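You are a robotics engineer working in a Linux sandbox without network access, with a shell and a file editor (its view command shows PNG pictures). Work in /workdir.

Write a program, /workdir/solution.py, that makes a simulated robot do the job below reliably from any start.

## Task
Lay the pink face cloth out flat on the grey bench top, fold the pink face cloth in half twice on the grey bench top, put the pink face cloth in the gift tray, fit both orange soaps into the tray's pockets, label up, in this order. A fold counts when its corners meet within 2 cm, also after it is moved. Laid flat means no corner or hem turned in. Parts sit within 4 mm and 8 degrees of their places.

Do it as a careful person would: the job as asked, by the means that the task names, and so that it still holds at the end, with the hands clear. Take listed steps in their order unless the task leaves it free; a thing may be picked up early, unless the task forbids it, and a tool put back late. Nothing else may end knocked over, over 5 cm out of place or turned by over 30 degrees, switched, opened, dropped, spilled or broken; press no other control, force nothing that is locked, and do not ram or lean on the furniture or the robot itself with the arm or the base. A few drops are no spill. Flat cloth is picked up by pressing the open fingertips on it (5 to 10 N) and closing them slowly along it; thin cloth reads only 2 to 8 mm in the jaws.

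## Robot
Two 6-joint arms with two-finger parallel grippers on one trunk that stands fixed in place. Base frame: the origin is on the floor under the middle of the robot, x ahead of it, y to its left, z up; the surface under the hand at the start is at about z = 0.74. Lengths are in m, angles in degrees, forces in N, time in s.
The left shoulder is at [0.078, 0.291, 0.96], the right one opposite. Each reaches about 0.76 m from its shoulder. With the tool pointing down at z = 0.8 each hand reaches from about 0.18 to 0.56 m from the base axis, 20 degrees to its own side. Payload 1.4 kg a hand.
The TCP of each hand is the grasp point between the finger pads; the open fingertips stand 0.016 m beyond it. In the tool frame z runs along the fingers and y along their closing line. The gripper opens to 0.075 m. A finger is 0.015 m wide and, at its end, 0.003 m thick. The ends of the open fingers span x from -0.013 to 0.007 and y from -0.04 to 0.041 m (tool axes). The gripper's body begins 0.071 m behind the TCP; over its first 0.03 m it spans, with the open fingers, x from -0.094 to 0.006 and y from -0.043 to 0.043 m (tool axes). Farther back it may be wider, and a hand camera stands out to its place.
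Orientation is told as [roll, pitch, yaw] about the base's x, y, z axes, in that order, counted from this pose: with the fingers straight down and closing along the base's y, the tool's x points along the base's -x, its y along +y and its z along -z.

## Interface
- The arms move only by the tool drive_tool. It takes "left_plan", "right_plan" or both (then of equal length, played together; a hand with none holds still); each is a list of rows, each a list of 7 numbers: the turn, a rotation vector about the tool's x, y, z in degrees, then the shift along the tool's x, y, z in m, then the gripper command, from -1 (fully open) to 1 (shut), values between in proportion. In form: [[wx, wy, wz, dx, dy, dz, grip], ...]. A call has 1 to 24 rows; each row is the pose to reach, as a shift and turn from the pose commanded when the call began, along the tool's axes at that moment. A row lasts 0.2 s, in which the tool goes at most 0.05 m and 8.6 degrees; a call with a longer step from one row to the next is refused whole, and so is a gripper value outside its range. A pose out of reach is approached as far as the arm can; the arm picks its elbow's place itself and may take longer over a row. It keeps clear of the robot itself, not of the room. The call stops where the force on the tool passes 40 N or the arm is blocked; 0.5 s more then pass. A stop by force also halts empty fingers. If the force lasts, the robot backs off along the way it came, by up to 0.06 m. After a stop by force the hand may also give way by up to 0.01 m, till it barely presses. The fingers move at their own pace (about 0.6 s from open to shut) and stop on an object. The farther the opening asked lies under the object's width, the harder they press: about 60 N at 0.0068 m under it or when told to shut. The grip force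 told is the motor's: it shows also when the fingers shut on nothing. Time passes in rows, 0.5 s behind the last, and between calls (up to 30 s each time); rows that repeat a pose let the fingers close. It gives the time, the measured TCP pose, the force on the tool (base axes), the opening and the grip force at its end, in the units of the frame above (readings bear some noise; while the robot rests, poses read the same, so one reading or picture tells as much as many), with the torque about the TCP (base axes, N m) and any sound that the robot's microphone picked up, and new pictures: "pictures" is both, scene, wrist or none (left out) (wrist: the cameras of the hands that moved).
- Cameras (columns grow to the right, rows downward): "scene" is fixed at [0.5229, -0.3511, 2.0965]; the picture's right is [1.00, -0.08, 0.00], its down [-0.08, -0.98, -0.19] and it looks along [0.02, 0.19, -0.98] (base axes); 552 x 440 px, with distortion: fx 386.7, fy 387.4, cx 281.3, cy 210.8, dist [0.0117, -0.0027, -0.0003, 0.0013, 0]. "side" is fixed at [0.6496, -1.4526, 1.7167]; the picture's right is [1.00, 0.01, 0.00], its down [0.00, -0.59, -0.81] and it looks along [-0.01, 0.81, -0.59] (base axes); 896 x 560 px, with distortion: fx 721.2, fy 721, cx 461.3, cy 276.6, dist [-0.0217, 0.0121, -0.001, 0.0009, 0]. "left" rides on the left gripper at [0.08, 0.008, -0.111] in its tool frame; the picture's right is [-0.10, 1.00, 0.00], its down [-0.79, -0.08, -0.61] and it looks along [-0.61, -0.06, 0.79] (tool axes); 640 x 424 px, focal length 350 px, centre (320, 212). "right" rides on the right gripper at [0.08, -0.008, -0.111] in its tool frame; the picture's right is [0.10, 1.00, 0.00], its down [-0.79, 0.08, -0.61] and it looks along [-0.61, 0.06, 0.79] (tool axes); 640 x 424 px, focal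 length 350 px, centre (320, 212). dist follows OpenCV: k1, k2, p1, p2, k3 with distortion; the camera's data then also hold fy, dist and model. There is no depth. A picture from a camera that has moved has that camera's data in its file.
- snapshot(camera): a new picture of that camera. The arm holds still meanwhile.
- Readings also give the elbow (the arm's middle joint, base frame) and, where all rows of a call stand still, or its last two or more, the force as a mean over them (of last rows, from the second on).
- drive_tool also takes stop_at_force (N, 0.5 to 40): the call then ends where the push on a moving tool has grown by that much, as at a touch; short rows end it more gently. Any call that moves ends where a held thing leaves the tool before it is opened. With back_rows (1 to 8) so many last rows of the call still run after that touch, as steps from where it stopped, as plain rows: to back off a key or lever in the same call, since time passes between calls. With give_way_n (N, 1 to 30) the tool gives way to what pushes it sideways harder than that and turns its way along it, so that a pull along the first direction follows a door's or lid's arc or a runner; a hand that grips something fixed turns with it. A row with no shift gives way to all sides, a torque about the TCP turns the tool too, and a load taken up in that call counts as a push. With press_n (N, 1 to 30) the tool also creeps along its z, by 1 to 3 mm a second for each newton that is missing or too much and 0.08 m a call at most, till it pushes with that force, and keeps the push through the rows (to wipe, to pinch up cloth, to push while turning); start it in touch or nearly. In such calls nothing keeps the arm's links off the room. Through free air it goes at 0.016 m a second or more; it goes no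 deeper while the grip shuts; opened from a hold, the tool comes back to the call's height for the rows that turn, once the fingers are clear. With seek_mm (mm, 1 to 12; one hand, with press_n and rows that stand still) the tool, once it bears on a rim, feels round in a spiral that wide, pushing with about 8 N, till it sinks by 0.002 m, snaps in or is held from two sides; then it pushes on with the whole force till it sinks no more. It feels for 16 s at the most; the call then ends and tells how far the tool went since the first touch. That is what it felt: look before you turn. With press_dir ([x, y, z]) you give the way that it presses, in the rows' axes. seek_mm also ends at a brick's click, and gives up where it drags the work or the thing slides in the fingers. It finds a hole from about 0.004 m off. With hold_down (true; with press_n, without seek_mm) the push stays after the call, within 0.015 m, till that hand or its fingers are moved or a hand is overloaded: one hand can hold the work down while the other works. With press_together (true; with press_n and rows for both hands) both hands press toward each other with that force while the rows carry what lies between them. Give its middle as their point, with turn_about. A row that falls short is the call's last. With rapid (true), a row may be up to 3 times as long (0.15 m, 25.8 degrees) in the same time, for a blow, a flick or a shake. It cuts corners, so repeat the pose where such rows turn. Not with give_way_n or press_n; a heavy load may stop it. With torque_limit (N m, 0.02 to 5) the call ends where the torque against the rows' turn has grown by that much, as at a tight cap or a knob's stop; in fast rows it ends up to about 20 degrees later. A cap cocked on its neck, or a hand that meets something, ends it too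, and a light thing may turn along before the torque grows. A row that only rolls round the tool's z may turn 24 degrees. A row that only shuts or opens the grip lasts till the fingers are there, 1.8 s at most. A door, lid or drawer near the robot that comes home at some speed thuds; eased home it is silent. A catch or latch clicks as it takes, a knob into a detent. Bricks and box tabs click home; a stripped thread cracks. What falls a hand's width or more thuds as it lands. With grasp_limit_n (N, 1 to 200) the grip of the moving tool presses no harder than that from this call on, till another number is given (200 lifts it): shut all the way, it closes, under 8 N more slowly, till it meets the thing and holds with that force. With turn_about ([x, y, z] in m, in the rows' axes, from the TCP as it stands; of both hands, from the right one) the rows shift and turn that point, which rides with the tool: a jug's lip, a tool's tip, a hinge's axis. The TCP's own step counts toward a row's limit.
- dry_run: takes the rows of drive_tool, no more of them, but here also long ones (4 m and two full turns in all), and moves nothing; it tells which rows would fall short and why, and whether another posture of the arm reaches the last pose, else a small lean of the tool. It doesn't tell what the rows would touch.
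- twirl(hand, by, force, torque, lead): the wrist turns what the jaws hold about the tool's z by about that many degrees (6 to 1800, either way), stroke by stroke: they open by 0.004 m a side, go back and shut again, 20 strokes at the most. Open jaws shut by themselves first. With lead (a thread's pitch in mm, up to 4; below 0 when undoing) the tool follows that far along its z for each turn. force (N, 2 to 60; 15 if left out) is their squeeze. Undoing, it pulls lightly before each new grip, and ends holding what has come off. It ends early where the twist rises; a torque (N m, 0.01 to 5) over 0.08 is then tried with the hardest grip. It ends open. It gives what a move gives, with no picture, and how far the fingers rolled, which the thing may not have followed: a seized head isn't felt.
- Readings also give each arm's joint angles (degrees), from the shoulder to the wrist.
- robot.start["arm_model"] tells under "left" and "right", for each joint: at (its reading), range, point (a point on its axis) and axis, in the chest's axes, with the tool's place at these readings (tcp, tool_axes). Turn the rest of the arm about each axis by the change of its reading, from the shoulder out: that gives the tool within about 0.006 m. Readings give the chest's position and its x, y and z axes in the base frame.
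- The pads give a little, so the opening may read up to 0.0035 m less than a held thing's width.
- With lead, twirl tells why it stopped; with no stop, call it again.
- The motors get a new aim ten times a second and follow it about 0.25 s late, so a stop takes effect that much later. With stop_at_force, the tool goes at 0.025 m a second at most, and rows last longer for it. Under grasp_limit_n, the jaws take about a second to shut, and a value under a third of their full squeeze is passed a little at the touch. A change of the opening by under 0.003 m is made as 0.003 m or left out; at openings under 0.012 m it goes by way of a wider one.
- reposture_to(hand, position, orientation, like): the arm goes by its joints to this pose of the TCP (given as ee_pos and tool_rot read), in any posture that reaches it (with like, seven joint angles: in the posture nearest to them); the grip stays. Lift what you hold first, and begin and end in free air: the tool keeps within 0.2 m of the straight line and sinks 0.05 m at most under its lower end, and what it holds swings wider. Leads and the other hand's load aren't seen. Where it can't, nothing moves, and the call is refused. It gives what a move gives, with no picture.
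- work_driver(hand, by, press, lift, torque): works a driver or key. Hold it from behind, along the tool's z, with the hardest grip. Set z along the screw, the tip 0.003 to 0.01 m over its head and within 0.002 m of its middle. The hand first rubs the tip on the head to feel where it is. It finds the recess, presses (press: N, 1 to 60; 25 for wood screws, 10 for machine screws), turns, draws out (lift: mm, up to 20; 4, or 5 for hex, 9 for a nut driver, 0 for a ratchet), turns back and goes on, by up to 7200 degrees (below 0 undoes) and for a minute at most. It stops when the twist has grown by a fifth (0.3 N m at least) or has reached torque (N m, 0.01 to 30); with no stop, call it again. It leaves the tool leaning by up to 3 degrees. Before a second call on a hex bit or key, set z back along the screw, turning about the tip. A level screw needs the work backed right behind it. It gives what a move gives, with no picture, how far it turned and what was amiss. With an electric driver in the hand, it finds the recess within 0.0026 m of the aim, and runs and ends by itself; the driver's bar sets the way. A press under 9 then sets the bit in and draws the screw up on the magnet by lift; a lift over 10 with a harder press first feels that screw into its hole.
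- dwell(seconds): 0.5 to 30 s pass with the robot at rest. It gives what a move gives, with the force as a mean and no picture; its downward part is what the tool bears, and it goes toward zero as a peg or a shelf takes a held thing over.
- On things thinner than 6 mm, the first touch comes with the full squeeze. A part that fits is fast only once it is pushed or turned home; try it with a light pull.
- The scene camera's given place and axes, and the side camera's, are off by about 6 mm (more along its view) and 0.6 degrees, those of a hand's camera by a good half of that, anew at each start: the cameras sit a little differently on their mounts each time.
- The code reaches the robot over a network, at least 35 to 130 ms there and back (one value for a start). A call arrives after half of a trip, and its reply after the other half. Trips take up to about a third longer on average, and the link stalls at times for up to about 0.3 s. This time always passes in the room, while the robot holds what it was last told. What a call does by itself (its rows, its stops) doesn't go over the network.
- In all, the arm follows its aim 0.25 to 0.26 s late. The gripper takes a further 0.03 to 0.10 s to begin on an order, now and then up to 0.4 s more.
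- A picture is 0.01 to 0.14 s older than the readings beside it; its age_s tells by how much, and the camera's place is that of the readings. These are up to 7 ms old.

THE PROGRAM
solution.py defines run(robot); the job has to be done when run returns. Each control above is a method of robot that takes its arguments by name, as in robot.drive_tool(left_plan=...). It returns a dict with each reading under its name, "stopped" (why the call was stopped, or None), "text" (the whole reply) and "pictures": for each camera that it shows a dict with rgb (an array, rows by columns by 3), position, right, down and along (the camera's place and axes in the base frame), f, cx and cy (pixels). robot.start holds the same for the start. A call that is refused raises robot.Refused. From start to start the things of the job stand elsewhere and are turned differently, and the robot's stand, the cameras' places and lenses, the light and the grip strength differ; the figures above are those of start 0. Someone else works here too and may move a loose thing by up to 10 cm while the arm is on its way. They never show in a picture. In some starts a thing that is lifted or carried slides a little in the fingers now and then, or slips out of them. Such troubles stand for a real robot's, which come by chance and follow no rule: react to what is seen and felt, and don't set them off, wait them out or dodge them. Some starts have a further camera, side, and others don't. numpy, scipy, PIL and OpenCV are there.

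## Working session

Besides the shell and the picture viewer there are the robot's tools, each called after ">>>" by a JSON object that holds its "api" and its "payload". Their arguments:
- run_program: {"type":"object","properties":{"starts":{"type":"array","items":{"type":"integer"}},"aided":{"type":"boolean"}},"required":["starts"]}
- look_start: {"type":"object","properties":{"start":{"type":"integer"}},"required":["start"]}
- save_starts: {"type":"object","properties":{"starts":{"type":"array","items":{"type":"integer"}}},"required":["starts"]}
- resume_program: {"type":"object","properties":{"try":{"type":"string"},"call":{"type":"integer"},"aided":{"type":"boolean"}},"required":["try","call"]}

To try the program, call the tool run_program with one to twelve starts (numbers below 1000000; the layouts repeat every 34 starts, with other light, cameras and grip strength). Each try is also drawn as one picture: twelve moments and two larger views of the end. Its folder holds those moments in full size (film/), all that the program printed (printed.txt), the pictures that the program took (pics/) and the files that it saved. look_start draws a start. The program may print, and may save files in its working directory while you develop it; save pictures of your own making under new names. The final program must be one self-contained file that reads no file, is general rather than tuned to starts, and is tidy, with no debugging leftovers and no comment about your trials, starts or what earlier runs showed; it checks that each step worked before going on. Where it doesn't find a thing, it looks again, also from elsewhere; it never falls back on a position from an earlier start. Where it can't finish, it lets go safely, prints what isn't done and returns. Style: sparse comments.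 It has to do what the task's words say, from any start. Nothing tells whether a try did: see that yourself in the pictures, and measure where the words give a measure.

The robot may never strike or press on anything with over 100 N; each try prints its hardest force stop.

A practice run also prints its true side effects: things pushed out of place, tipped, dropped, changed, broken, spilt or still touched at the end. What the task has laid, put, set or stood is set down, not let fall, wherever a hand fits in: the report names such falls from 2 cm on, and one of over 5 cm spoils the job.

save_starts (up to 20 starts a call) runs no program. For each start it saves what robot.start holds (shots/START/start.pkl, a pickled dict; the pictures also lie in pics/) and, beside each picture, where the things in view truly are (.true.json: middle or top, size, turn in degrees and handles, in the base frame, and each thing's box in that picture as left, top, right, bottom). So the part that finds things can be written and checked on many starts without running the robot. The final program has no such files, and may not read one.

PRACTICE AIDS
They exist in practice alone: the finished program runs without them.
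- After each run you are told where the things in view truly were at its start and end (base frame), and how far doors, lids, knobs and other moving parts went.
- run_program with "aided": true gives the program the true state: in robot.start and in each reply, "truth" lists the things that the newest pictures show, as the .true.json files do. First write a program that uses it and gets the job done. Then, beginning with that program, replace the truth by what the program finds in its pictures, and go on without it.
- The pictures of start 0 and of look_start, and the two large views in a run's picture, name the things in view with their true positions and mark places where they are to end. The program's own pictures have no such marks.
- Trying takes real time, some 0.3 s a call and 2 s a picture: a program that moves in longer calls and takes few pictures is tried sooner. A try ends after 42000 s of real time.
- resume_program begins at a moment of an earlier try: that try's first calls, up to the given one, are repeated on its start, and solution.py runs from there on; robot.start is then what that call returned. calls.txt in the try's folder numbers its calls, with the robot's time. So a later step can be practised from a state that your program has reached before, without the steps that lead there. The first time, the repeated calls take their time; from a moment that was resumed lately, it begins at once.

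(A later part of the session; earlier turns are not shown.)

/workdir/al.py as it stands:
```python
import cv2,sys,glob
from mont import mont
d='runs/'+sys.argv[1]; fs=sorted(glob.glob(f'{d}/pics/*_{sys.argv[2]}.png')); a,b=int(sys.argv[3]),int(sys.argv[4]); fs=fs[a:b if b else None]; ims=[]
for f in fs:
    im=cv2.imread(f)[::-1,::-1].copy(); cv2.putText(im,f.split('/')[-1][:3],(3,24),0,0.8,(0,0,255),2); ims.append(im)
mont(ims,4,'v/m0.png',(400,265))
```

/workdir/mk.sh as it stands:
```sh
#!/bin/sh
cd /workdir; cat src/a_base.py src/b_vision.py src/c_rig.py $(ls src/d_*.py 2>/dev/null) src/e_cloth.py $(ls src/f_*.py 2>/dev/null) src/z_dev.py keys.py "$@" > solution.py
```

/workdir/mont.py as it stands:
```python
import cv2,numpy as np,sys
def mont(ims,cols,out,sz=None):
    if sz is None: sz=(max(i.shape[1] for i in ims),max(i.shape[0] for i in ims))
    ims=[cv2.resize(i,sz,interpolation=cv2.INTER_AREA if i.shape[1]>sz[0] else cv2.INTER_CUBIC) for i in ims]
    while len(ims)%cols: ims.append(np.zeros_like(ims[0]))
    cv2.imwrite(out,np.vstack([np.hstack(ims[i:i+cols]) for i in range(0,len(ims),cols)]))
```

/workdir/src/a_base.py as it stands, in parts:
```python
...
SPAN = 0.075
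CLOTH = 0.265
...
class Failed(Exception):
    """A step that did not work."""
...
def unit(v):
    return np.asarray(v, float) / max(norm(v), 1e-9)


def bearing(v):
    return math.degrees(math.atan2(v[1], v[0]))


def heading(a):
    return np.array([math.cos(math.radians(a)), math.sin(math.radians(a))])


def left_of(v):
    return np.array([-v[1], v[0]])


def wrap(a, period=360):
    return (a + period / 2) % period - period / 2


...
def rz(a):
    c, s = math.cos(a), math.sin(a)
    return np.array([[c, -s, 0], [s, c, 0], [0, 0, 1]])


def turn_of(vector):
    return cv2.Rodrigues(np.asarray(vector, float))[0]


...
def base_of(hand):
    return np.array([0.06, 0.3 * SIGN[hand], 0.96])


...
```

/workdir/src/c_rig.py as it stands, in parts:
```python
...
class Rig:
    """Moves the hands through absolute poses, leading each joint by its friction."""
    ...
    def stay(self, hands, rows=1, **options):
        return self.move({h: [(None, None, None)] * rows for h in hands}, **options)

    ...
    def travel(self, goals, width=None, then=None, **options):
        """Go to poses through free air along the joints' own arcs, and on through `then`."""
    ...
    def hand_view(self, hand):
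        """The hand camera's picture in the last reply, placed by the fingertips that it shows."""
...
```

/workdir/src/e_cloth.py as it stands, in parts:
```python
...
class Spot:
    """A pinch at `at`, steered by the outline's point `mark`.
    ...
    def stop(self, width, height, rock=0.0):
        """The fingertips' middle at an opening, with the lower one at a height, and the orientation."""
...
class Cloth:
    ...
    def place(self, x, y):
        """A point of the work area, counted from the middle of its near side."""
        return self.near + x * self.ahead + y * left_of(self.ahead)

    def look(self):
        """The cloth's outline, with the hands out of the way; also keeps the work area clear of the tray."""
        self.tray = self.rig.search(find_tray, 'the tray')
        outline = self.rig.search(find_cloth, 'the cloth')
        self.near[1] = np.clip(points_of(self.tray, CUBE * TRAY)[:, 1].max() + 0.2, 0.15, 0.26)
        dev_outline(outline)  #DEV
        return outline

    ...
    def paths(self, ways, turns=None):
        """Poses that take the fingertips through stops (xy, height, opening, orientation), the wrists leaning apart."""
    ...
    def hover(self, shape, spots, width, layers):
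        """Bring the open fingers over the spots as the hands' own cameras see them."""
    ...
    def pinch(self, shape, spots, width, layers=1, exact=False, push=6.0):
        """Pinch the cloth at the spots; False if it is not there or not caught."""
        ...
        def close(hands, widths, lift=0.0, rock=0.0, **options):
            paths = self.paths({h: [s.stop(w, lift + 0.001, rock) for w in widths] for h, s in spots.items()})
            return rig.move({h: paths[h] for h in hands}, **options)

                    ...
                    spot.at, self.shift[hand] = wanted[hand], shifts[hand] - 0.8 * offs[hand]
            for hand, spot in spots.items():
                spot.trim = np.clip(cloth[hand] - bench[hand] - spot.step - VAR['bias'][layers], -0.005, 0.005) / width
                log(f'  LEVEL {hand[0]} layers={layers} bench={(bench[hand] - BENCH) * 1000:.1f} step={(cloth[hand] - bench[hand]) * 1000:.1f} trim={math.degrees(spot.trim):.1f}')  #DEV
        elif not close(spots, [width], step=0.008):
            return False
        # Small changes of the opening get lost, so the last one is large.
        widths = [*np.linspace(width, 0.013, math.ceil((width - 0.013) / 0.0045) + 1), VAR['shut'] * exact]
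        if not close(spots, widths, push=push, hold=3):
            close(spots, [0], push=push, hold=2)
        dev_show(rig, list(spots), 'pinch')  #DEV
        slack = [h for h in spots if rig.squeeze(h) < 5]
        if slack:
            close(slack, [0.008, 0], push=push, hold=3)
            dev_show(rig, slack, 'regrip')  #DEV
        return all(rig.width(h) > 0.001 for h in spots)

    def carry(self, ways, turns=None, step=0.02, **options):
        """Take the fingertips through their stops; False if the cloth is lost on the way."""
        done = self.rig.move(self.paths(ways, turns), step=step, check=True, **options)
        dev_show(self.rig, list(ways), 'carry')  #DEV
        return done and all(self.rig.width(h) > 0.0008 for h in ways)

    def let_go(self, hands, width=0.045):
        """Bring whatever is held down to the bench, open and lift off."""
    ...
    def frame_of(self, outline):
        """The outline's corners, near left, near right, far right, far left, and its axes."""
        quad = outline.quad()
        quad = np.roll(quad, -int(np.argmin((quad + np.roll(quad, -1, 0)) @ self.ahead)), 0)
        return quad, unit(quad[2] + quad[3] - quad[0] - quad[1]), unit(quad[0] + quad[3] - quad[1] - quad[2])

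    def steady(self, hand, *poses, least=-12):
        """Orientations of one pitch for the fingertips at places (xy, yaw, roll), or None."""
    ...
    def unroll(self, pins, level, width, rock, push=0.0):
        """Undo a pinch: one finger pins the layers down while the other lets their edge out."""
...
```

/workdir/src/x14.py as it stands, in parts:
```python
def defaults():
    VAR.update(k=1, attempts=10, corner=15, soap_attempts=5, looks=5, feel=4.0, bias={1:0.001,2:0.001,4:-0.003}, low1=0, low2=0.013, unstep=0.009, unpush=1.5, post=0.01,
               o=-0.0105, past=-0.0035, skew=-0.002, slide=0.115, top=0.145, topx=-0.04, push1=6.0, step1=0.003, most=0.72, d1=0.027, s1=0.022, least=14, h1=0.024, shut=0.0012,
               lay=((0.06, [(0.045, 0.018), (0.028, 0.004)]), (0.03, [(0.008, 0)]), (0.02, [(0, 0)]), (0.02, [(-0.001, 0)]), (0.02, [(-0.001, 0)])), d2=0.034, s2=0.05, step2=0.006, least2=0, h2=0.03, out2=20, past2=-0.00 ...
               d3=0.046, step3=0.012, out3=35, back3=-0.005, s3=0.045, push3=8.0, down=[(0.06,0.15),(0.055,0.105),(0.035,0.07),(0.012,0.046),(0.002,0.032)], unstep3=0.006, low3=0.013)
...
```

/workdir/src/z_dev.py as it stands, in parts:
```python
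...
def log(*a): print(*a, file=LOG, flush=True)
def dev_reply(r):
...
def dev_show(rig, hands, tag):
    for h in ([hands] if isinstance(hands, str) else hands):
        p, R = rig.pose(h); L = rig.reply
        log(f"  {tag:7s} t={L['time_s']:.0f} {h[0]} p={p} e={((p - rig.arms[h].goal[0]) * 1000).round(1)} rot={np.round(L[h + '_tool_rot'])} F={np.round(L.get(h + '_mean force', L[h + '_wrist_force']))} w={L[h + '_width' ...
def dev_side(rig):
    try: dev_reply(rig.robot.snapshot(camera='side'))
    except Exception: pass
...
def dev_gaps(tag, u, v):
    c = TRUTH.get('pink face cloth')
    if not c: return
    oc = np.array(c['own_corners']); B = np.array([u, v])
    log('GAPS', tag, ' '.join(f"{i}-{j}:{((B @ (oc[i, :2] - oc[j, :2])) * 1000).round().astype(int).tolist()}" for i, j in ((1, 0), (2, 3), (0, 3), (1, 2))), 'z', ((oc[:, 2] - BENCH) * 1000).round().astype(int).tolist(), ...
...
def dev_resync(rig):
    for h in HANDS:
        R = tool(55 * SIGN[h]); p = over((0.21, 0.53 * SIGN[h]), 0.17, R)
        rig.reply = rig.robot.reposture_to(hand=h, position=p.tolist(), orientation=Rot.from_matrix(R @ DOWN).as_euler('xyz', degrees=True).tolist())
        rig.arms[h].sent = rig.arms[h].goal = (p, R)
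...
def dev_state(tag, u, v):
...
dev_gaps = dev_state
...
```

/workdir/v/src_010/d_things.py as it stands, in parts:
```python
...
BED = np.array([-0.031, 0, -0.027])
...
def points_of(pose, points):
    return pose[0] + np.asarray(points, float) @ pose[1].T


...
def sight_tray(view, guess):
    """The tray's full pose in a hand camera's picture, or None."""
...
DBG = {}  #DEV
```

View /workdir/v/m0.png

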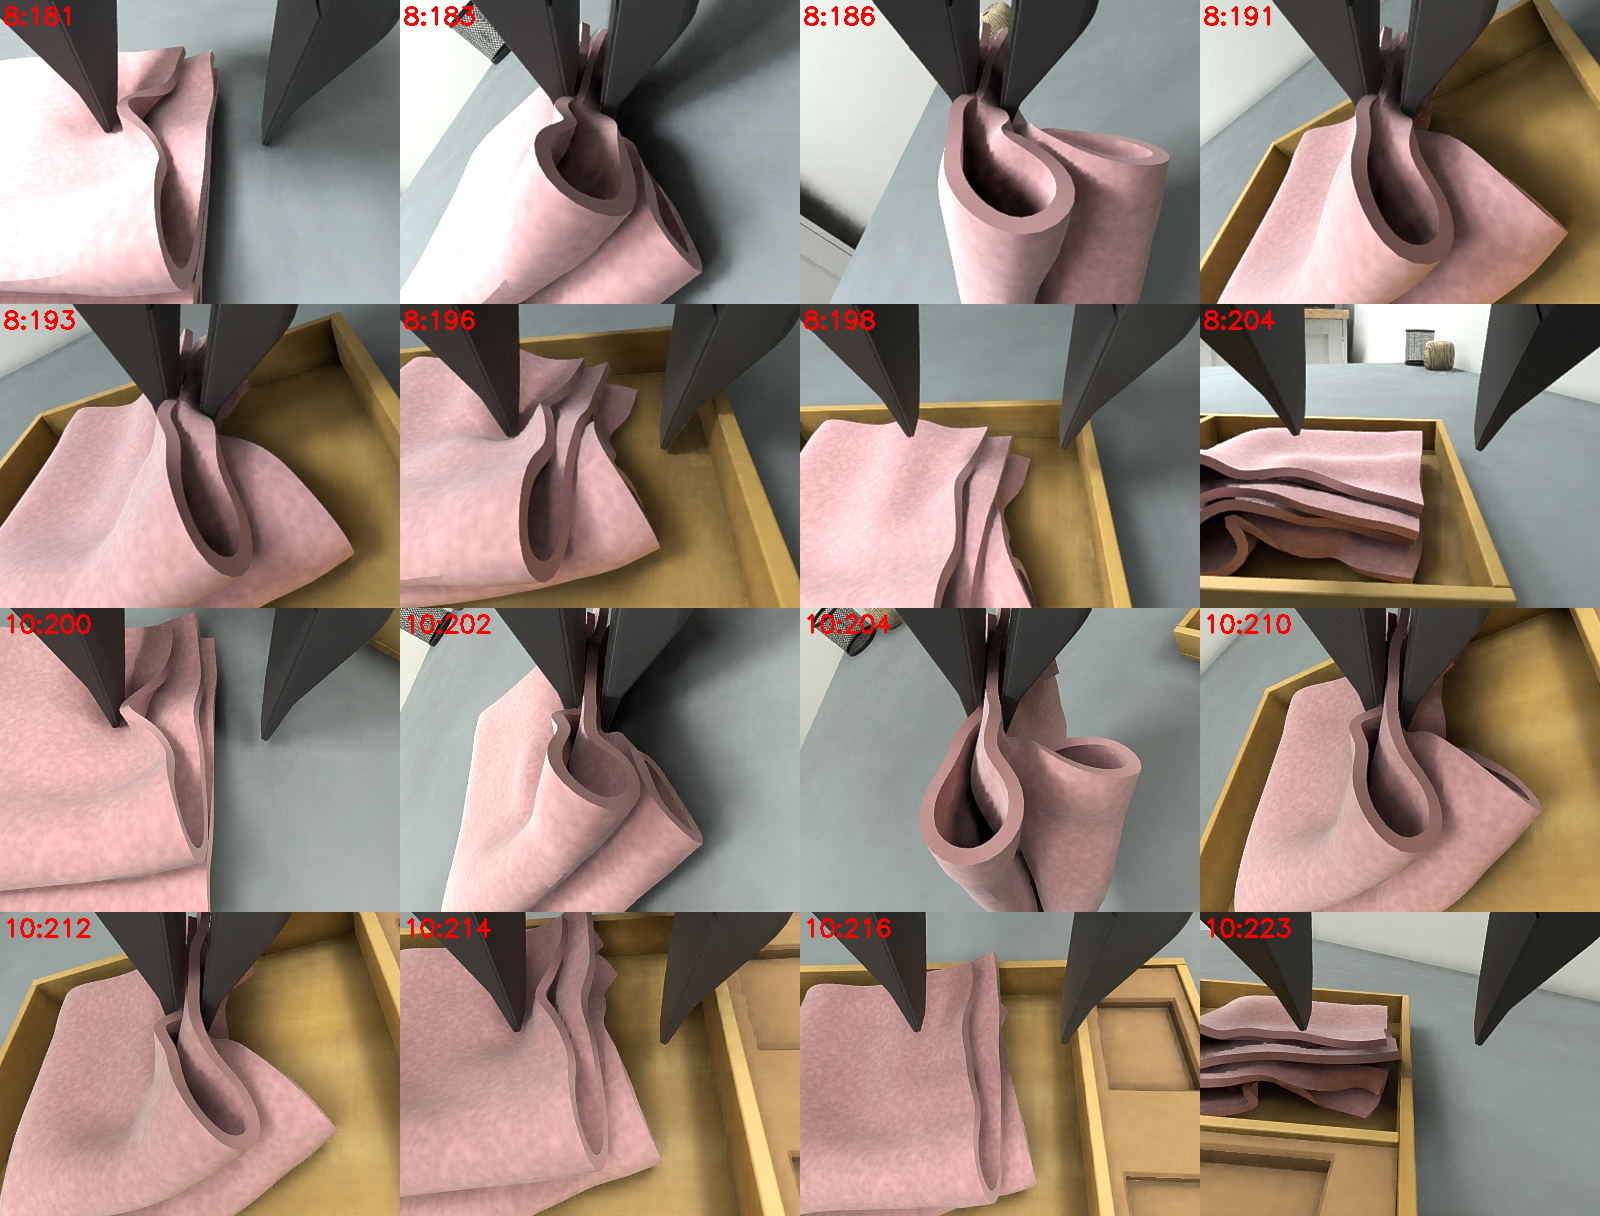

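```bash
cd /workdir; python3 - <<'E'
s=open('src/e_cloth.py').read()
s=s.replace("""        if not close(spots, widths, push=push, hold=3):""","""        while VAR.get('chunks') and len(widths) > 3: close(spots, widths[:3], push=push, pictures='wrist'); widths = widths[3:]  #DEV
        if not close(spots, widths, push=push, hold=3):""")
open('src/e_cloth.py','w').write(s)
E
cat > src/x24.py <<'E'

def trial(self, outline, hand, edge, inward, yaw, bite, out, step, land, low=0.004):
    rig=self.rig; quad,u,v=self.frame_of(outline); at=edge+bite*inward; k=np.sign(left_of(heading(yaw))@inward)
    turns=self.steady(hand,(at,yaw,0),(at-0.03*inward,yaw,8*k),(at,yaw,out*k),least=0); log('  pitch', round(math.degrees(math.asin(-turns[0][2, 0]))))
    VAR['most']=math.sin(math.radians(out))
    spot=Spot(at,edge,turns[0],inward,step); spot.radius=0.05
    if self.pinch(quad,{hand:spot},min(bite+0.026,SPAN),4,True,push=VAR['push3']):
        R=spot.stop(0,0)[3]
        def go(stops,tag): self.carry({hand:[(spot.at+x*inward,z) for x,z in stops]},{hand:R},0.014,hold=1,pictures='wrist'); dev_state(tag,u,v)
        rig.stay([hand], pictures='wrist'); dev_state('held',u,v)
        go([(0.01,0.04),(0.035,0.08)],'lift'); go([(0.06,0.11),(0.06,0.15)],'up'); dev_side(rig)
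        for s in land: go([s],'down')
        dev_show(rig,hand,'low')
        pin=Spot(spot.at+land[-1][0]*inward,None,spot.R,inward,step); pin.trim=spot.trim
        self.unroll({hand:pin},low,bite+0.016,lambda w:0.0,VAR['unpush'])
    self.let_go([hand],0.05); o=self.look(); dev_state('stow',u,v); return o
def main(robot):
    dev_reply(robot.start); defaults(); VAR['chunks']=1
    rig=Rig(robot); dev_resync(rig); job=Cloth(rig)
    o=job.look(); q,u,v=job.frame_of(o)
    oc=np.array(TRUTH['pink face cloth']['own_corners']); A,B,C,D=np.argsort(oc[:,2]); VAR['pairs']=dict(left=(C,D),right=(B,A)); VAR['order']=[C,B,A,D]; dev_state('fold2',u,v)
    trial(job,o,'left',q[3]+0.05*unit(q[0]-q[3]),-v,bearing(u),0.04,45,0.012,[(0.075,0.115),(0.05,0.09),(0.025,0.06),(0.005,0.035),(-0.005,0.016)])
E
./mk.sh src/x14.py src/x24.py; SEQ="[4,4]" python3 fake.py 10; grep EXC -A8 log.txt; grep pitch log.txt
```

```text
10 34.39999999999999
  | EXC Traceback (most recent call last):
  File "<string>", line 1732, in run
  File "<string>", line 1755, in main
  File "<string>", line 1748, in trial
  File "<string>", line 1293, in unroll
KeyError: 'uv'

  pitch 0
```

>>> {"api": "resume_program", "payload": {"try": "026_start10", "call": 145, "aided": true}}

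```text
start 10: the program ran to its end; ended at 216 s after 36 calls; force stops 0; side effects: gs cloth is still touched; picture: runs/035_start10/film.png
truly, at the start (base frame, m): pink face cloth middle [0.613, 0.449, 0.758], its own corners [[0.604, 0.473, 0.743], [0.485, 0.457, 0.745], [0.521, 0.416, 0.761], [0.678, 0.367, 0.743]], 39% lying open; grey bench top top [0.595, -0.03, 0.74], turned -90.0 degrees; gift tray top [0.557, -0.184, 0.745], turned -140.0 degrees; wooden gift tray middle [0.534, -0.204, 0.756], turned -140.0 degrees; lemongrass guest soap middle [0.284, -0.128, 0.754], turned -98.0 degrees; lemongrass guest soap middle [0.274, -0.206, 0.754], turned -98.0 degrees; white soap tray middle [0.279, -0.167, 0.744], turned -98.0 degrees
truly, at the end (base frame, m): pink face cloth middle [0.421, 0.06, 0.753], its own corners [[0.484, 0.007, 0.763], [0.48, -0.017, 0.747], [0.474, -0.015, 0.743], [0.484, 0.011, 0.743]], 26% lying open; grey bench top top [0.595, -0.03, 0.74], turned -90.0 degrees; gift tray top [0.557, -0.184, 0.745], turned -140.0 degrees; wooden gift tray middle [0.534, -0.204, 0.756], turned -140.0 degrees; lemongrass guest soap middle [0.284, -0.128, 0.754], turned -98.0 degrees; lemongrass guest soap middle [0.274, -0.206, 0.754], turned -98.0 degrees; white soap tray middle [0.279, -0.167, 0.744], turned -98.0 degrees
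```

```bash
cd /workdir; cat runs/035_start10/log.txt | grep -v "carry\|sight\|^TR\|touch" | cut -c1-160; python3 al.py 035_start10 left 1 0
```

```text
LOOK t=179/5 area=0.28 angles=[99, 101, 104, 97] open=0.28 top=0.783 oc=[[0.473, 0.004, 0.767], [0.486, -0.009, 0.754], [0.478, -0.01, 0.748], [0.478, -0.002, 0
ST fold2 B[0, -8] C[8, -7] D[-5, 6] max=18 z [3, 8, 14, 27] A [478, -8] top 43 t=179
  pitch 0
  gauge l in=1.5 side=6.4 level=9.4
  LEVEL l layers=4 bench=-0.7 step=10.2 trim=1.0
  | ['stopped in row 4 (left hand): the held thing left the tool; the commanded pose is now the measured one']
  pinch   t=201 l p=[0.425 0.109 0.755] e=[1.6 6.6 2.6] rot=[-44.  -2.  -0.] F=[ 1.  5. 14.] w=0.0085 ff=34.1
ST held B[0, -8] C[8, -8] D[-1, 11] max=21 z [3, 8, 14, 26] A [478, -11] top 39 t=202
ST lift B[1, -8] C[8, -8] D[0, 7] max=17 z [3, 8, 14, 22] A [475, -18] top 88 t=204
ST up B[8, -28] C[11, -38] D[16, -45] max=47 z [14, 23, 28, 63] A [462, 40] top 157 t=206
ST down B[-3, -25] C[0, -38] D[7, -59] max=59 z [3, 3, 3, 35] A [473, 26] top 124 t=208
ST down B[-3, -24] C[0, -37] D[5, -55] max=55 z [3, 3, 3, 32] A [473, 25] top 99 t=210
ST down B[-6, -21] C[1, -54] D[5, -34] max=54 z [3, 3, 3, 33] A [475, 21] top 70 t=211
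ST down B[-11, -6] C[-4, -28] D[-1, -4] max=28 z [3, 3, 8, 30] A [481, 3] top 47 t=212
ST down B[-11, -6] C[-4, -26] D[-1, -1] max=26 z [3, 3, 13, 30] A [481, 3] top 36 t=214
  low     t=214 l p=[0.421 0.105 0.767] e=[-2.  -1.6 -0.1] rot=[-44.  -1.  -1.] F=[ 1. -2.  4.] w=0.0085 ff=33.2
  | EXC 3]+0.05*unit(q[0]-q[3]),-v,bearing(u),0.04,45,0.012,[(0.075,0.115),(0.05,0.09),(0.025,0.06),(0.005,0.035),(-0.005,0.016)])
    ~~~~~^^^^^^^^^^^^^^^^^^^^^^^^^^^^^^^^^^^^^^^^^^^^^^^^^^^^^^^^^^^^^^^^^^^^^^^^^^^^^^^^^^^^^^^^^^^^^^^^^^^^^^^^^^^^^^^^^^^^^^^^^^^^^^^^^^^^^^^^^^
  File "solution.py", line 1748, in trial
    self.unroll({hand:pin},low,bite+0.016,lambda w:0.0,VAR['unpush'])
    ~~~~~~~~~~~^^^^^^^^^^^^^^^^^^^^^^^^^^^^^^^^^^^^^^^^^^^^^^^^^^^^^^
  File "solution.py", line 1293, in unroll
    dev_track('pinned', self, *VAR['uv'])  #DEV
                               ~~~^^^^^^
KeyError: 'uv'
```

View /workdir/v/m0.png

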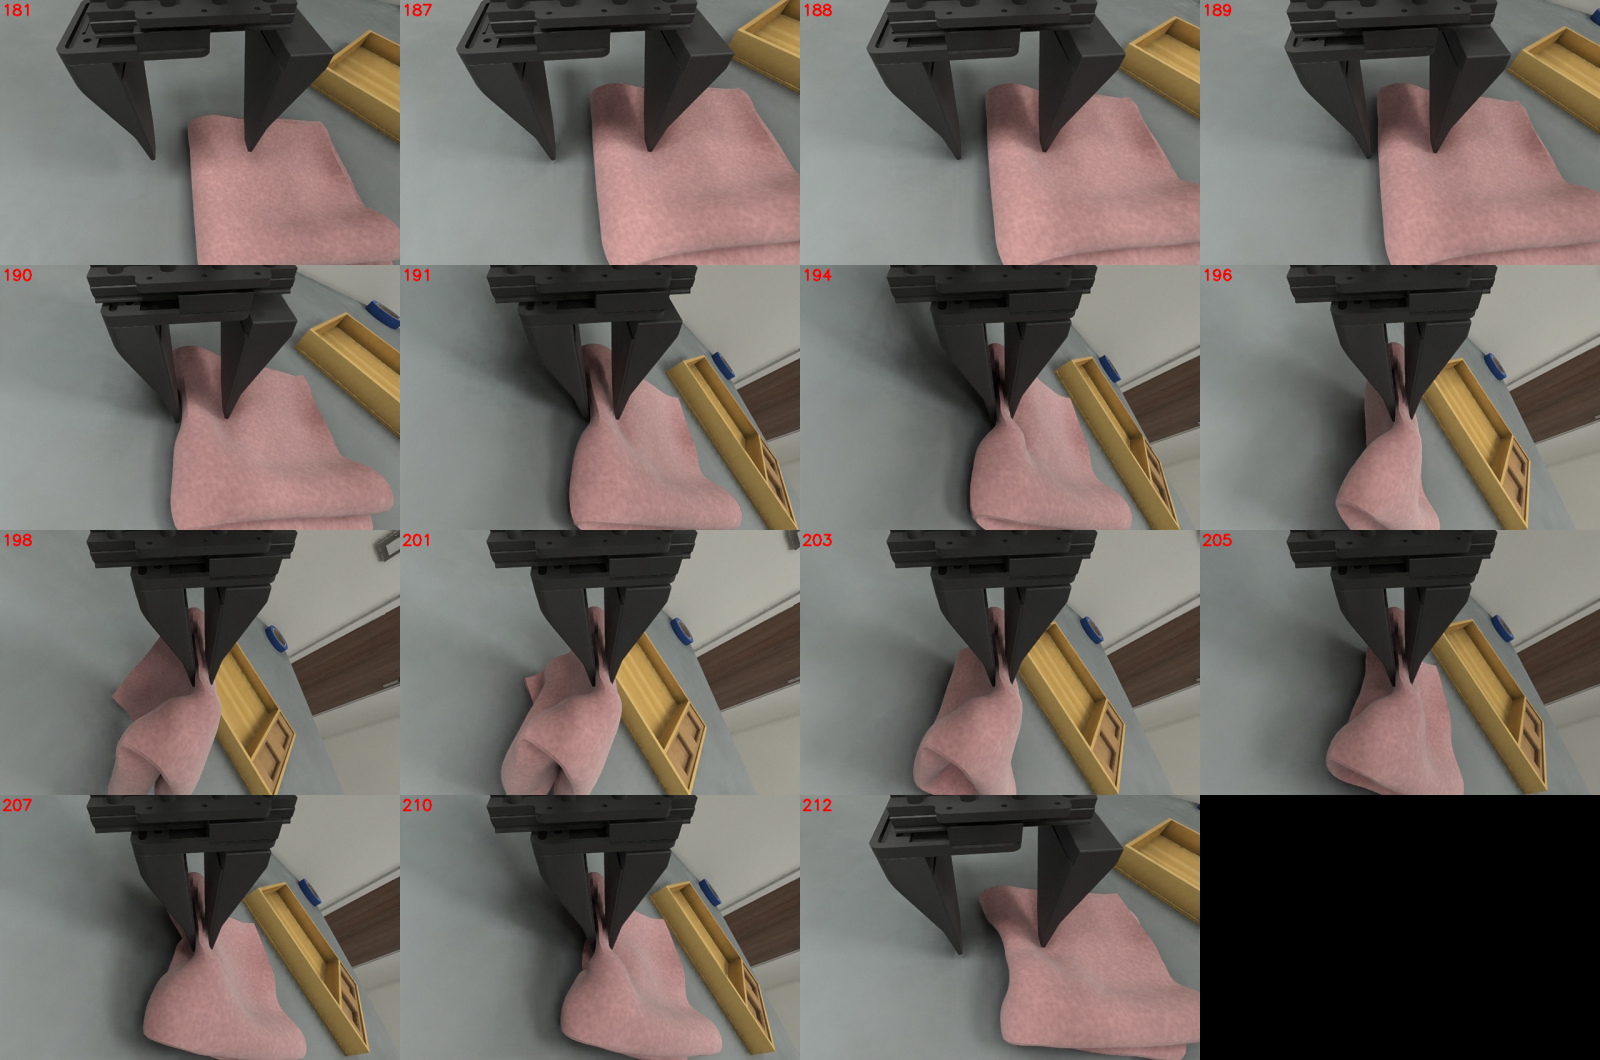

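```bash
cd /workdir; cat > src/x25.py <<'E'

def flip_stow(self, outline):
    log('STOW')
    rig, hand = self.rig, 'right'
    quad, u, v = self.frame_of(outline)
    bite = VAR['d3']
    at = quad[2] + VAR['s3'] * unit(quad[1] - quad[2]) + bite * v
    azimuth = bearing(self.tray[0] - base_of(hand)) - 55

    def landing(tray, at):
        trail, overhang = heading(azimuth + wrap(bearing(tray[1][:, 0]) - azimuth, 90)), quad.mean(0) - at
        return points_of(tray, BED)[:2] - (overhang @ v + VAR['back3']) * trail - (overhang @ u) * left_of(trail), trail

    end, trail = landing(self.tray, at)
    poses = (at, bearing(u), 0), (at - 0.025 * v, bearing(u), 8), (at, bearing(u), 44), (end, bearing(trail) + 90, -VAR['out3'])
    turns = self.steady(hand, *poses) or self.steady(hand, *poses[:3])
    if not turns:
        raise Failed('the folded cloth is out of reach')
    log('  pitch', round(math.degrees(math.asin(-turns[0][2, 0]))), 'trail', bearing(trail))
    spot = Spot(at, quad[2] - 0.03 * u, turns[0], v, VAR['step3'])
    leant = turn_of(-math.radians(VAR['out3']) * np.r_[u, 0]) @ spot.R

    def down(tray, stops):
        end, trail = landing(tray, spot.at)
        return ({hand: [(end + x * trail, *rest) for x, *rest in stops]},
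                {hand: rz(math.radians(bearing(trail) - bearing(-v))) @ leant})

    rig.travel({hand: self.paths(*down(self.tray, [(0.02, 0.1)]))[hand][0][:2]}, 0.06, hold=1, pictures='wrist')
    shift = np.r_[self.shift[hand], 0]
    seen = sight_tray(rig.hand_view(hand), (self.tray[0] + shift, self.tray[1]))
    log('  tray', None if seen is None else (seen[0] - self.tray[0] - shift) * 1000); DBG.clear()
    if self.pinch(quad, {hand: spot}, min(bite + 0.018, SPAN), 4, True, push=VAR['push3']):
        tray = self.tray if seen is None else (seen[0] - np.r_[self.shift[hand], 0], seen[1])
        rig.stay([hand], pictures='wrist')
        dev_gaps('held', u, v)
        if (self.carry({hand: [(spot.at + 0.01 * v, 0.05, None, spot.stop(0, 0)[3]), (spot.at + 0.04 * v, 0.1), (spot.at + 0.05 * v, 0.15)]},
                       {hand: spot.R}, pictures='wrist') and not dev_gaps('up', u, v)
                and self.carry(*down(tray, [(VAR['down'][0][0], 0.15)]), 0.025, hold=1, pictures='wrist')):
            end, trail = landing(tray, spot.at); VAR['uv'] = left_of(trail), trail; dev_gaps('over', *VAR['uv'])
            for stop in VAR['down'][1:]:
                self.carry(*down(tray, [stop]), 0.014, hold=1, pictures='wrist'); dev_gaps('down', *VAR['uv'])
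            pin = Spot(end, None, rz(math.radians(bearing(trail) - bearing(-v))) @ spot.R, trail, VAR['unstep3'])
            for ws,z,dx in VAR['open']:
                pin.at=end-dx*trail
                self.carry({hand:[pin.stop(w,z) for w in ws]},None,0.01,hold=1,pictures='wrist'); dev_gaps('open', *VAR['uv'])
    self.let_go([hand], 0.05)
def main(robot):
    dev_reply(robot.start); defaults()
    VAR.update(d3=0.04, s3=0.04, out3=40, back3=0.005, unstep3=0.007, down=[(0.075,0.15),(0.06,0.1),(0.035,0.068),(0.012,0.042),(0.0,0.024)],
       open=[([0.016,0.022],0.018,0),([0.03,0.038,0.046],0.018,0),([0.046],0.02,0.012),([0.03],0.03,0.03),([0.03],0.06,0.035)])
    rig=Rig(robot); dev_resync(rig); job=Cloth(rig)
    o=job.look(); q,u,v=job.frame_of(o)
    oc=np.array(TRUTH['pink face cloth']['own_corners']); A,B,C,D=np.argsort(oc[:,2]); VAR['pairs']=dict(left=(C,D),right=(B,A)); VAR['order']=[C,B,A,D]; dev_state('fold2',u,v)
    flip_stow(job,o); o=job.look(); dev_state('stow',*VAR['uv']); log('off centre',np.array(VAR['uv'])@(o.centre-points_of(job.tray,BED)[:2]),'area',o.area/CLOTH**2); dev_side(rig)
E
./mk.sh src/x14.py src/x25.py; SEQ="[4,4]" python3 fake.py 10; grep EXC -A8 log.txt; grep pitch log.txt; tail -3 log.txt | cut -c1-150
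```

```text
10 52.400000000000006
  pitch 12 trail -50.725516875951314
LOOK t=52/1 area=0.26 angles=[86, 93, 89, 89] open=0.39 top=0.792 oc=[[0.604, 0.473, 0.743], [0.485, 0.457, 0.745], [0.521, 0.416, 0.761], [0.678, 0.3
ST stow B[-10, 129] C[-102, -63] D[-100, -8] max=213 z [3, 3, 5, 21] A [767, 16] top 52 t=52
off centre [ 0.043 -0.303] area 0.25903439130772943
```

>>> {"api": "resume_program", "payload": {"try": "026_start10", "call": 145, "aided": true}}

```text
start 10: the program ran to its end; ended at 231 s after 45 calls; force stops 0; side effects: none; picture: runs/036_start10/film.png
truly, at the start (base frame, m): pink face cloth middle [0.613, 0.449, 0.758], its own corners [[0.604, 0.473, 0.743], [0.485, 0.457, 0.745], [0.521, 0.416, 0.761], [0.678, 0.367, 0.743]], 39% lying open; grey bench top top [0.595, -0.03, 0.74], turned -90.0 degrees; gift tray top [0.557, -0.184, 0.745], turned -140.0 degrees; wooden gift tray middle [0.534, -0.204, 0.756], turned -140.0 degrees; lemongrass guest soap middle [0.284, -0.128, 0.754], turned -98.0 degrees; lemongrass guest soap middle [0.274, -0.206, 0.754], turned -98.0 degrees; white soap tray middle [0.279, -0.167, 0.744], turned -98.0 degrees
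truly, at the end (base frame, m): pink face cloth middle [0.573, -0.133, 0.765], its own corners [[0.563, -0.053, 0.767], [0.565, -0.043, 0.781], [0.57, -0.054, 0.789], [0.586, -0.079, 0.789]], 23% lying open; grey bench top top [0.595, -0.03, 0.74], turned -90.0 degrees; gift tray top [0.556, -0.182, 0.745], turned -140.0 degrees; wooden gift tray middle [0.533, -0.202, 0.756], turned -140.0 degrees; lemongrass guest soap middle [0.284, -0.128, 0.754], turned -98.0 degrees; lemongrass guest soap middle [0.274, -0.206, 0.754], turned -98.0 degrees; white soap tray middle [0.279, -0.167, 0.744], turned -98.0 degrees
```

```bash
cd /workdir; cat runs/036_start10/log.txt | grep -v "carry\|sight\|^TR\|touch" | cut -c1-160; python3 al.py 036_start10 right 3 0
```

```text
LOOK t=179/7 area=0.28 angles=[99, 101, 104, 97] open=0.28 top=0.783 oc=[[0.473, 0.004, 0.767], [0.486, -0.009, 0.754], [0.478, -0.01, 0.748], [0.478, -0.002, 0
ST fold2 B[0, -8] C[8, -7] D[-5, 6] max=18 z [3, 8, 14, 27] A [478, -8] top 43 t=179
STOW
  pitch 12 trail -50.649439134127846
  tray [  9.903   2.703 -13.615]
  gauge r in=-3.3 side=-7.0 level=11.2
  LEVEL r layers=4 bench=3.0 step=9.8 trim=0.7
  pinch   t=203 r p=[0.441 0.025 0.762] e=[4.9 0.7 9.6] rot=[ 49.  -6. -10.] F=[-4. -5. 15.] w=0.009 ff=46.1
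ST held B[1, -6] C[8, -14] D[-4, -6] max=16 z [2, 6, 19, 33] A [483, 18] top 44 t=204
ST up B[18, 13] C[17, 12] D[7, 30] max=31 z [145, 154, 172, 176] A [458, 53] top 176 t=207
ST over B[19, -22] C[20, -34] D[13, -49] max=51 z [158, 159, 172, 162] A [381, 561] top 172 t=210
ST down B[20, -17] C[20, -29] D[14, -44] max=47 z [121, 118, 130, 120] A [382, 544] top 130 t=212
ST down B[20, -10] C[22, -21] D[14, -37] max=39 z [96, 87, 100, 90] A [383, 510] top 105 t=214
ST down B[17, -4] C[17, -16] D[11, -31] max=33 z [72, 64, 77, 66] A [386, 483] top 87 t=215
ST down B[14, 4] C[14, -8] D[8, -23] max=28 z [53, 49, 62, 51] A [389, 466] top 73 t=216
ST open B[12, -2] C[17, -13] D[8, -29] max=30 z [48, 49, 60, 46] A [388, 467] top 68 t=218
ST open B[12, -33] C[16, -45] D[8, -45] max=48 z [47, 48, 49, 29] A [391, 463] top 62 t=219
ST open B[12, -32] C[16, -45] D[9, -45] max=48 z [46, 48, 48, 27] A [389, 459] top 60 t=220
ST open B[3, -28] C[6, -40] D[0, -34] max=40 z [48, 50, 44, 28] A [396, 440] top 57 t=222
ST open B[4, -29] C[7, -41] D[-1, -35] max=42 z [49, 49, 41, 27] A [396, 440] top 57 t=224
LOOK t=230/481 area=0.23 angles=[108, 86, 80, 120, 106] open=0.23 top=0.797 oc=[[0.563, -0.053, 0.767], [0.565, -0.043, 0.781], [0.57, -0.054, 0.789], [0.586, -
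ST stow B[4, -29] C[7, -41] D[-1, -35] max=42 z [49, 49, 41, 27] A [396, 440] top 57 t=230
off centre [ 0.032 -0.025] area 0.23332373619049412
```

View /workdir/v/m0.png

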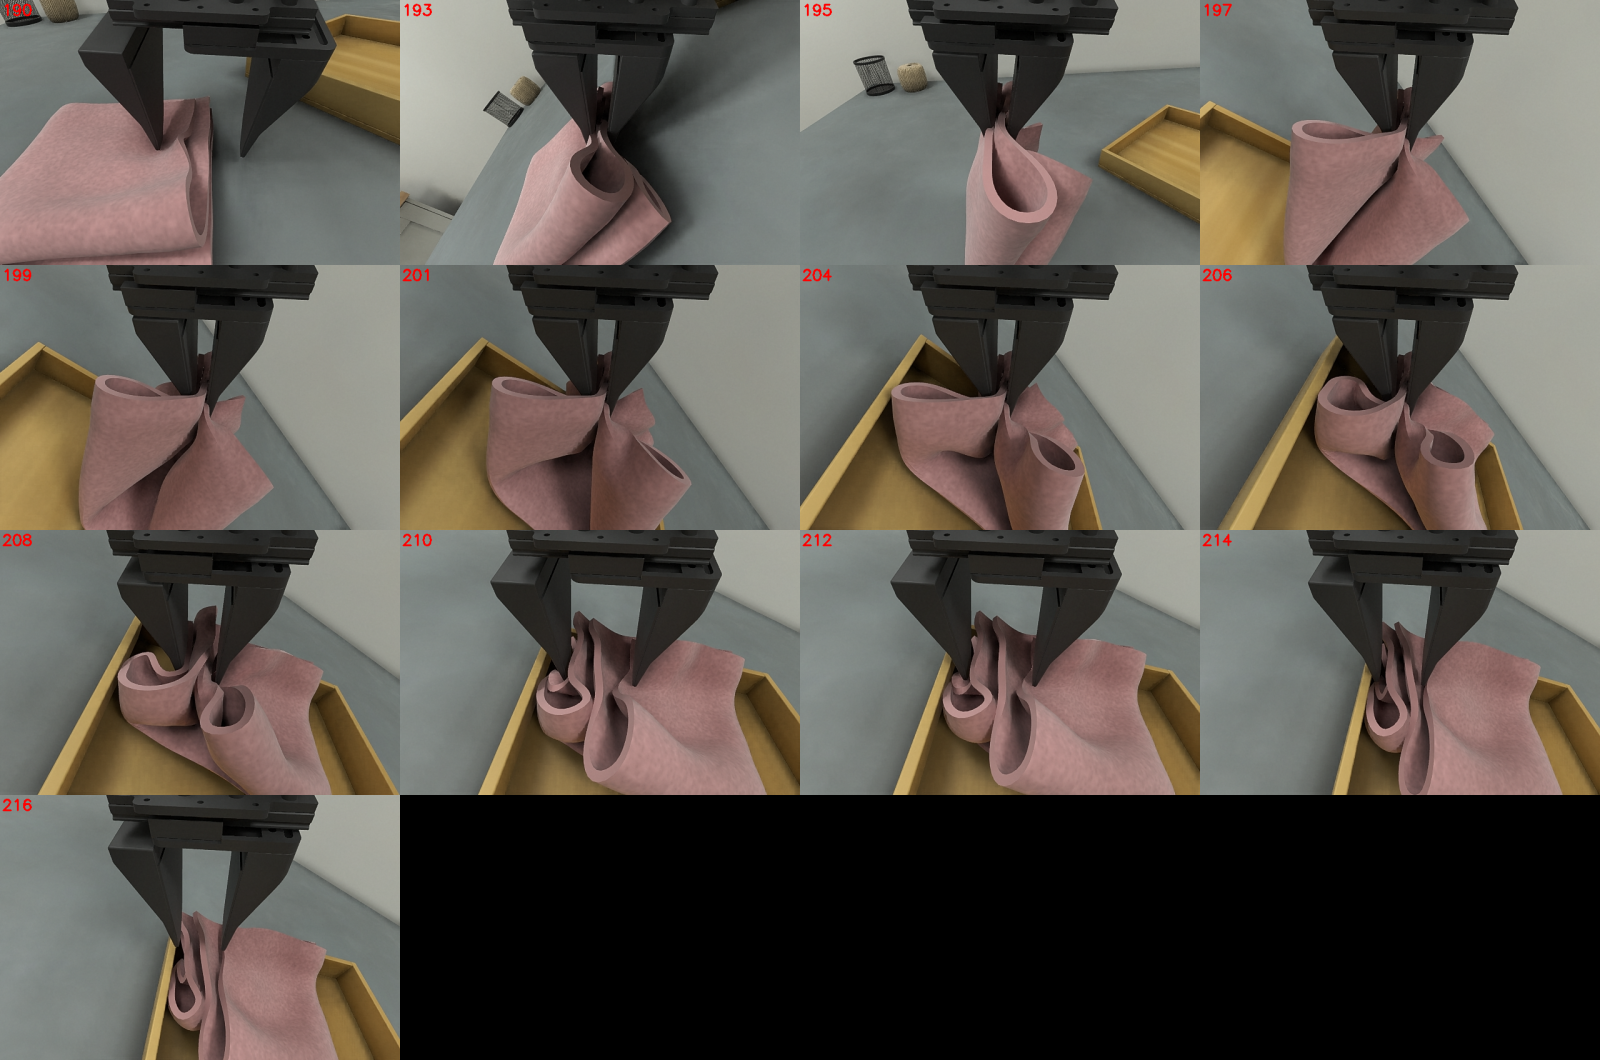

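```bash
cd /workdir; cat > src/x26.py <<'E'

def swivel(self, outline):
    rig, hand = self.rig, 'left'
    quad, u, v = self.frame_of(outline)
    centre = quad.mean(0)
    at, yaw, spin = centre + 0.012 * u, bearing(u) - 65, 90 - bearing(u)
    to = self.place(0.07, (centre - self.near) @ left_of(self.ahead)) + 0.012 * left_of(self.ahead)
    turns = self.steady(hand, (at, yaw, 0), (to, yaw + spin, 0))
    spot = Spot(at, centre, turns[0]); spot.radius = 0.06
    if self.hover(quad, {hand: spot}, 0.055, 4):
        self.carry({hand: [(at, 0.012)]}, {hand: turns[0]}, 0.01)
        self.carry({hand: [(at, 0.009)]}, {hand: turns[0]}, push=VAR['pushs'], hold=1, pictures='wrist'); dev_state('pressed',u,v)
        self.carry({hand: [(to, 0.009)]}, {hand: turns[1]}, 0.01, push=VAR['pushs'], hold=1, pictures='wrist')
        self.carry({hand: [(to, 0.009), (to, 0.04)]}, {hand: turns[1]}, 0.015)
    self.let_go([hand])
def spine_stow(self, outline):
    log('STOW')
    rig, hand = self.rig, 'right'
    quad, u, v = self.frame_of(outline)
    bite = VAR['d3']
    edge = quad[0] + VAR['s3'] * unit(quad[1] - quad[0]); at = edge + bite * u
    azimuth = bearing(self.tray[0] - base_of(hand)) - 30

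    def landing(tray, at):
        trail, overhang = heading(azimuth + wrap(bearing(tray[1][:, 0]) - azimuth, 90)), quad.mean(0) - at
        return points_of(tray, BED)[:2] - (overhang @ u + VAR['back3']) * trail - (overhang @ v) * left_of(trail), trail

    end, trail = landing(self.tray, at)
    poses = (at, bearing(v), 0), (at - 0.03 * u, bearing(v), -8), (at, bearing(v), -40), (end, bearing(trail) + 90, -40)
    turns = self.steady(hand, *poses, least=0) or self.steady(hand, *poses[:3])
    if not turns:
        raise Failed('the folded cloth is out of reach')
    log('  pitch', round(math.degrees(math.asin(-turns[0][2, 0]))), 'trail', bearing(trail))
    spot = Spot(at, edge, turns[0], u, VAR['step3']); spot.radius = 0.05; VAR['most'] = 0.64

    def down(tray, stops):
        end, trail = landing(tray, spot.at)
        return ({hand: [(end + x * trail, *rest) for x, *rest in stops]},
                {hand: rz(math.radians(bearing(trail) - bearing(u))) @ spot.stop(0, 0)[3]})

    rig.travel({hand: self.paths(*down(self.tray, [(0.02, 0.1)]))[hand][0][:2]}, 0.06, hold=1, pictures='wrist')
    shift = np.r_[self.shift[hand], 0]
    seen = sight_tray(rig.hand_view(hand), (self.tray[0] + shift, self.tray[1]))
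    log('  tray', None if seen is None else (seen[0] - self.tray[0] - shift) * 1000); DBG.clear()
    if self.pinch(quad, {hand: spot}, min(bite + 0.026, SPAN), 4, True, push=VAR['push3']):
        tray = self.tray if seen is None else (seen[0] - np.r_[self.shift[hand], 0], seen[1])
        rig.stay([hand], pictures='wrist')
        dev_gaps('held', u, v)
        if (self.carry({hand: [(spot.at + 0.005 * u, 0.05), (spot.at + 0.03 * u, 0.11), (spot.at + 0.04 * u, 0.175)]},
                       {hand: spot.stop(0, 0)[3]}, pictures='wrist') and not dev_gaps('up', u, v)
                and self.carry(*down(tray, [(VAR['down'][0][0], 0.175)]), 0.025, hold=1, pictures='wrist')):
            end, trail = landing(tray, spot.at); VAR['uv'] = trail, left_of(trail); dev_gaps('over', *VAR['uv'])
            for stop in VAR['down']:
                self.carry(*down(tray, [stop]), 0.014, pictures='wrist'); dev_gaps('down', *VAR['uv'])
            pin = Spot(end, None, rz(math.radians(bearing(trail) - bearing(u))) @ spot.R, trail, VAR['unstep3'])
            pin.trim, width = spot.trim, bite + 0.01
            dev_show(rig, hand, 'low')
            self.unroll({hand: pin}, VAR['low3'], width, lambda w: 0.0, VAR['unpush'])
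    self.let_go([hand], 0.05)
def main(robot):
    dev_reply(robot.start); defaults()
    VAR.update(d3=0.04, s3=0.055, back3=0.0, unstep3=0.01, low3=0.01, pushs=5.0, down=[(0.155,0.14),(0.11,0.128),(0.075,0.11),(0.045,0.085),(0.02,0.055),(0.0,0.022)])
    rig=Rig(robot); dev_resync(rig); job=Cloth(rig)
    o=job.look(); q,u,v=job.frame_of(o)
    oc=np.array(TRUTH['pink face cloth']['own_corners']); A,B,C,D=np.argsort(oc[:,2]); VAR['pairs']=dict(left=(C,D),right=(B,A)); VAR['order']=[C,B,A,D]; dev_state('fold2',v*-1,u)
    swivel(job,o); o=job.look(); q,u,v=job.frame_of(o); dev_state('swivel',u,v); log('frame',bearing(u),q.mean(0))
    spine_stow(job,o); o=job.look(); dev_state('stow',*VAR['uv']); log('off centre',np.array(VAR['uv'])@(o.centre-points_of(job.tray,BED)[:2]),'area',o.area/CLOTH**2); dev_side(rig)
E
./mk.sh src/x14.py src/x26.py; SEQ="[4,4]" python3 fake.py 10; grep EXC -A8 log.txt; grep pitch log.txt; tail -3 log.txt | cut -c1-150
```

```text
10 73.80000000000003
  pitch 14 trail -50.725516875951314
LOOK t=74/1 area=0.26 angles=[86, 93, 89, 89] open=0.39 top=0.792 oc=[[0.604, 0.473, 0.743], [0.485, 0.457, 0.745], [0.521, 0.416, 0.761], [0.678, 0.3
ST stow B[129, -10] C[-63, -102] D[-8, -100] max=213 z [3, 3, 5, 21] A [16, 767] top 52 t=74
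off centre [-0.303  0.043] area 0.25903439130772943
```

>>> {"api": "resume_program", "payload": {"try": "026_start10", "call": 145, "aided": true}}

```text
start 10: the program ran to its end; ended at 253 s after 65 calls; force stops 0; side effects: none; picture: runs/037_start10/film.png
truly, at the start (base frame, m): pink face cloth middle [0.613, 0.449, 0.758], its own corners [[0.604, 0.473, 0.743], [0.485, 0.457, 0.745], [0.521, 0.416, 0.761], [0.678, 0.367, 0.743]], 39% lying open; grey bench top top [0.595, -0.03, 0.74], turned -90.0 degrees; gift tray top [0.557, -0.184, 0.745], turned -140.0 degrees; wooden gift tray middle [0.534, -0.204, 0.756], turned -140.0 degrees; lemongrass guest soap middle [0.284, -0.128, 0.754], turned -98.0 degrees; lemongrass guest soap middle [0.274, -0.206, 0.754], turned -98.0 degrees; white soap tray middle [0.279, -0.167, 0.744], turned -98.0 degrees
truly, at the end (base frame, m): pink face cloth middle [0.565, -0.2, 0.758], its own corners [[0.642, -0.185, 0.768], [0.654, -0.206, 0.764], [0.657, -0.208, 0.755], [0.656, -0.209, 0.748]], 27% lying open; grey bench top top [0.595, -0.03, 0.74], turned -90.0 degrees; gift tray top [0.557, -0.184, 0.745], turned -140.0 degrees; wooden gift tray middle [0.534, -0.204, 0.756], turned -140.0 degrees; lemongrass guest soap middle [0.284, -0.128, 0.754], turned -98.0 degrees; lemongrass guest soap middle [0.274, -0.206, 0.754], turned -98.0 degrees; white soap tray middle [0.279, -0.167, 0.744], turned -98.0 degrees
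```

```bash
cd /workdir; cat runs/037_start10/log.txt | grep -v "carry\|sight\|^TR\|touch" | cut -c1-160; python3 al.py 037_start10 right 3 0
```

```text
LOOK t=179/5 area=0.28 angles=[99, 101, 104, 97] open=0.28 top=0.783 oc=[[0.473, 0.004, 0.767], [0.486, -0.009, 0.754], [0.478, -0.01, 0.748], [0.478, -0.002, 0
ST fold2 B[8, 0] C[7, 8] D[-6, -5] max=18 z [3, 8, 14, 27] A [8, 478] top 43 t=179
ST pressed B[0, -7] C[8, -6] D[-4, 9] max=19 z [3, 8, 15, 27] A [478, -8] top 43 t=191
LOOK t=201/95 area=0.27 angles=[96, 102, 99, 101] open=0.27 top=0.781 oc=[[0.446, 0.117, 0.766], [0.462, 0.126, 0.755], [0.463, 0.117, 0.748], [0.456, 0.117, 0.
ST swivel B[7, 1] C[5, 9] D[-10, -1] max=18 z [3, 8, 15, 26] A [446, 156] top 41 t=201
frame -4.320840772655261 [0.392 0.065]
STOW
  pitch 40 trail -50.64847134512186
  tray [ 1.216  1.533 -4.575]
  gauge r in=-4.9 side=22.2 level=11.5
NOTE again
  gauge r in=-2.2 side=-6.2 level=11.3
  LEVEL r layers=4 bench=7.4 step=8.5 trim=-0.5
  pinch   t=227 r p=[0.351 0.086 0.759] e=[-1.8 12.1  8.6] rot=[-49. -32. 116.] F=[-5. -3. 13.] w=0.0088 ff=51.3
ST held B[8, 1] C[6, 9] D[-14, 3] max=22 z [3, 8, 15, 25] A [457, 170] top 40 t=228
ST up B[14, 17] C[28, 20] D[40, 25] max=47 z [42, 54, 66, 100] A [378, 145] top 188 t=231
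ST over B[15, 16] C[25, 18] D[39, 25] max=46 z [42, 52, 63, 97] A [607, 339] top 187 t=235
ST down B[13, 14] C[22, 16] D[33, 23] max=40 z [3, 13, 24, 58] A [614, 338] top 148 t=237
ST down B[11, 4] C[15, 2] D[2, 6] max=16 z [4, 12, 24, 49] A [620, 355] top 132 t=238
ST down B[7, 3] C[6, 1] D[-17, 6] max=24 z [16, 28, 45, 55] A [624, 356] top 114 t=239
ST down B[3, 2] C[1, -1] D[-22, 4] max=24 z [8, 14, 23, 28] A [589, 359] top 95 t=241
ST down B[2, 1] C[-2, -1] D[-26, 4] max=28 z [8, 15, 24, 29] A [589, 359] top 66 t=242
ST down B[-1, 1] C[-6, 0] D[-29, 4] max=30 z [8, 15, 24, 28] A [589, 359] top 44 t=243
  low     t=243 r p=[ 0.532 -0.157  0.773] e=[ 0.6 -2.5  1.8] rot=[-48. -29.  69.] F=[ 1. -1.  4.] w=0.0085 ff=50.5
LOOK t=252/675 area=0.27 angles=[96, 105, 102, 112] open=0.27 top=0.782 oc=[[0.642, -0.185, 0.768], [0.654, -0.206, 0.764], [0.657, -0.208, 0.755], [0.656, -0.2
ST stow B[0, 1] C[-4, 0] D[-27, 5] max=28 z [8, 15, 24, 28] A [588, 358] top 42 t=252
off centre [ 0.023 -0.011] area 0.2725949335512338
```

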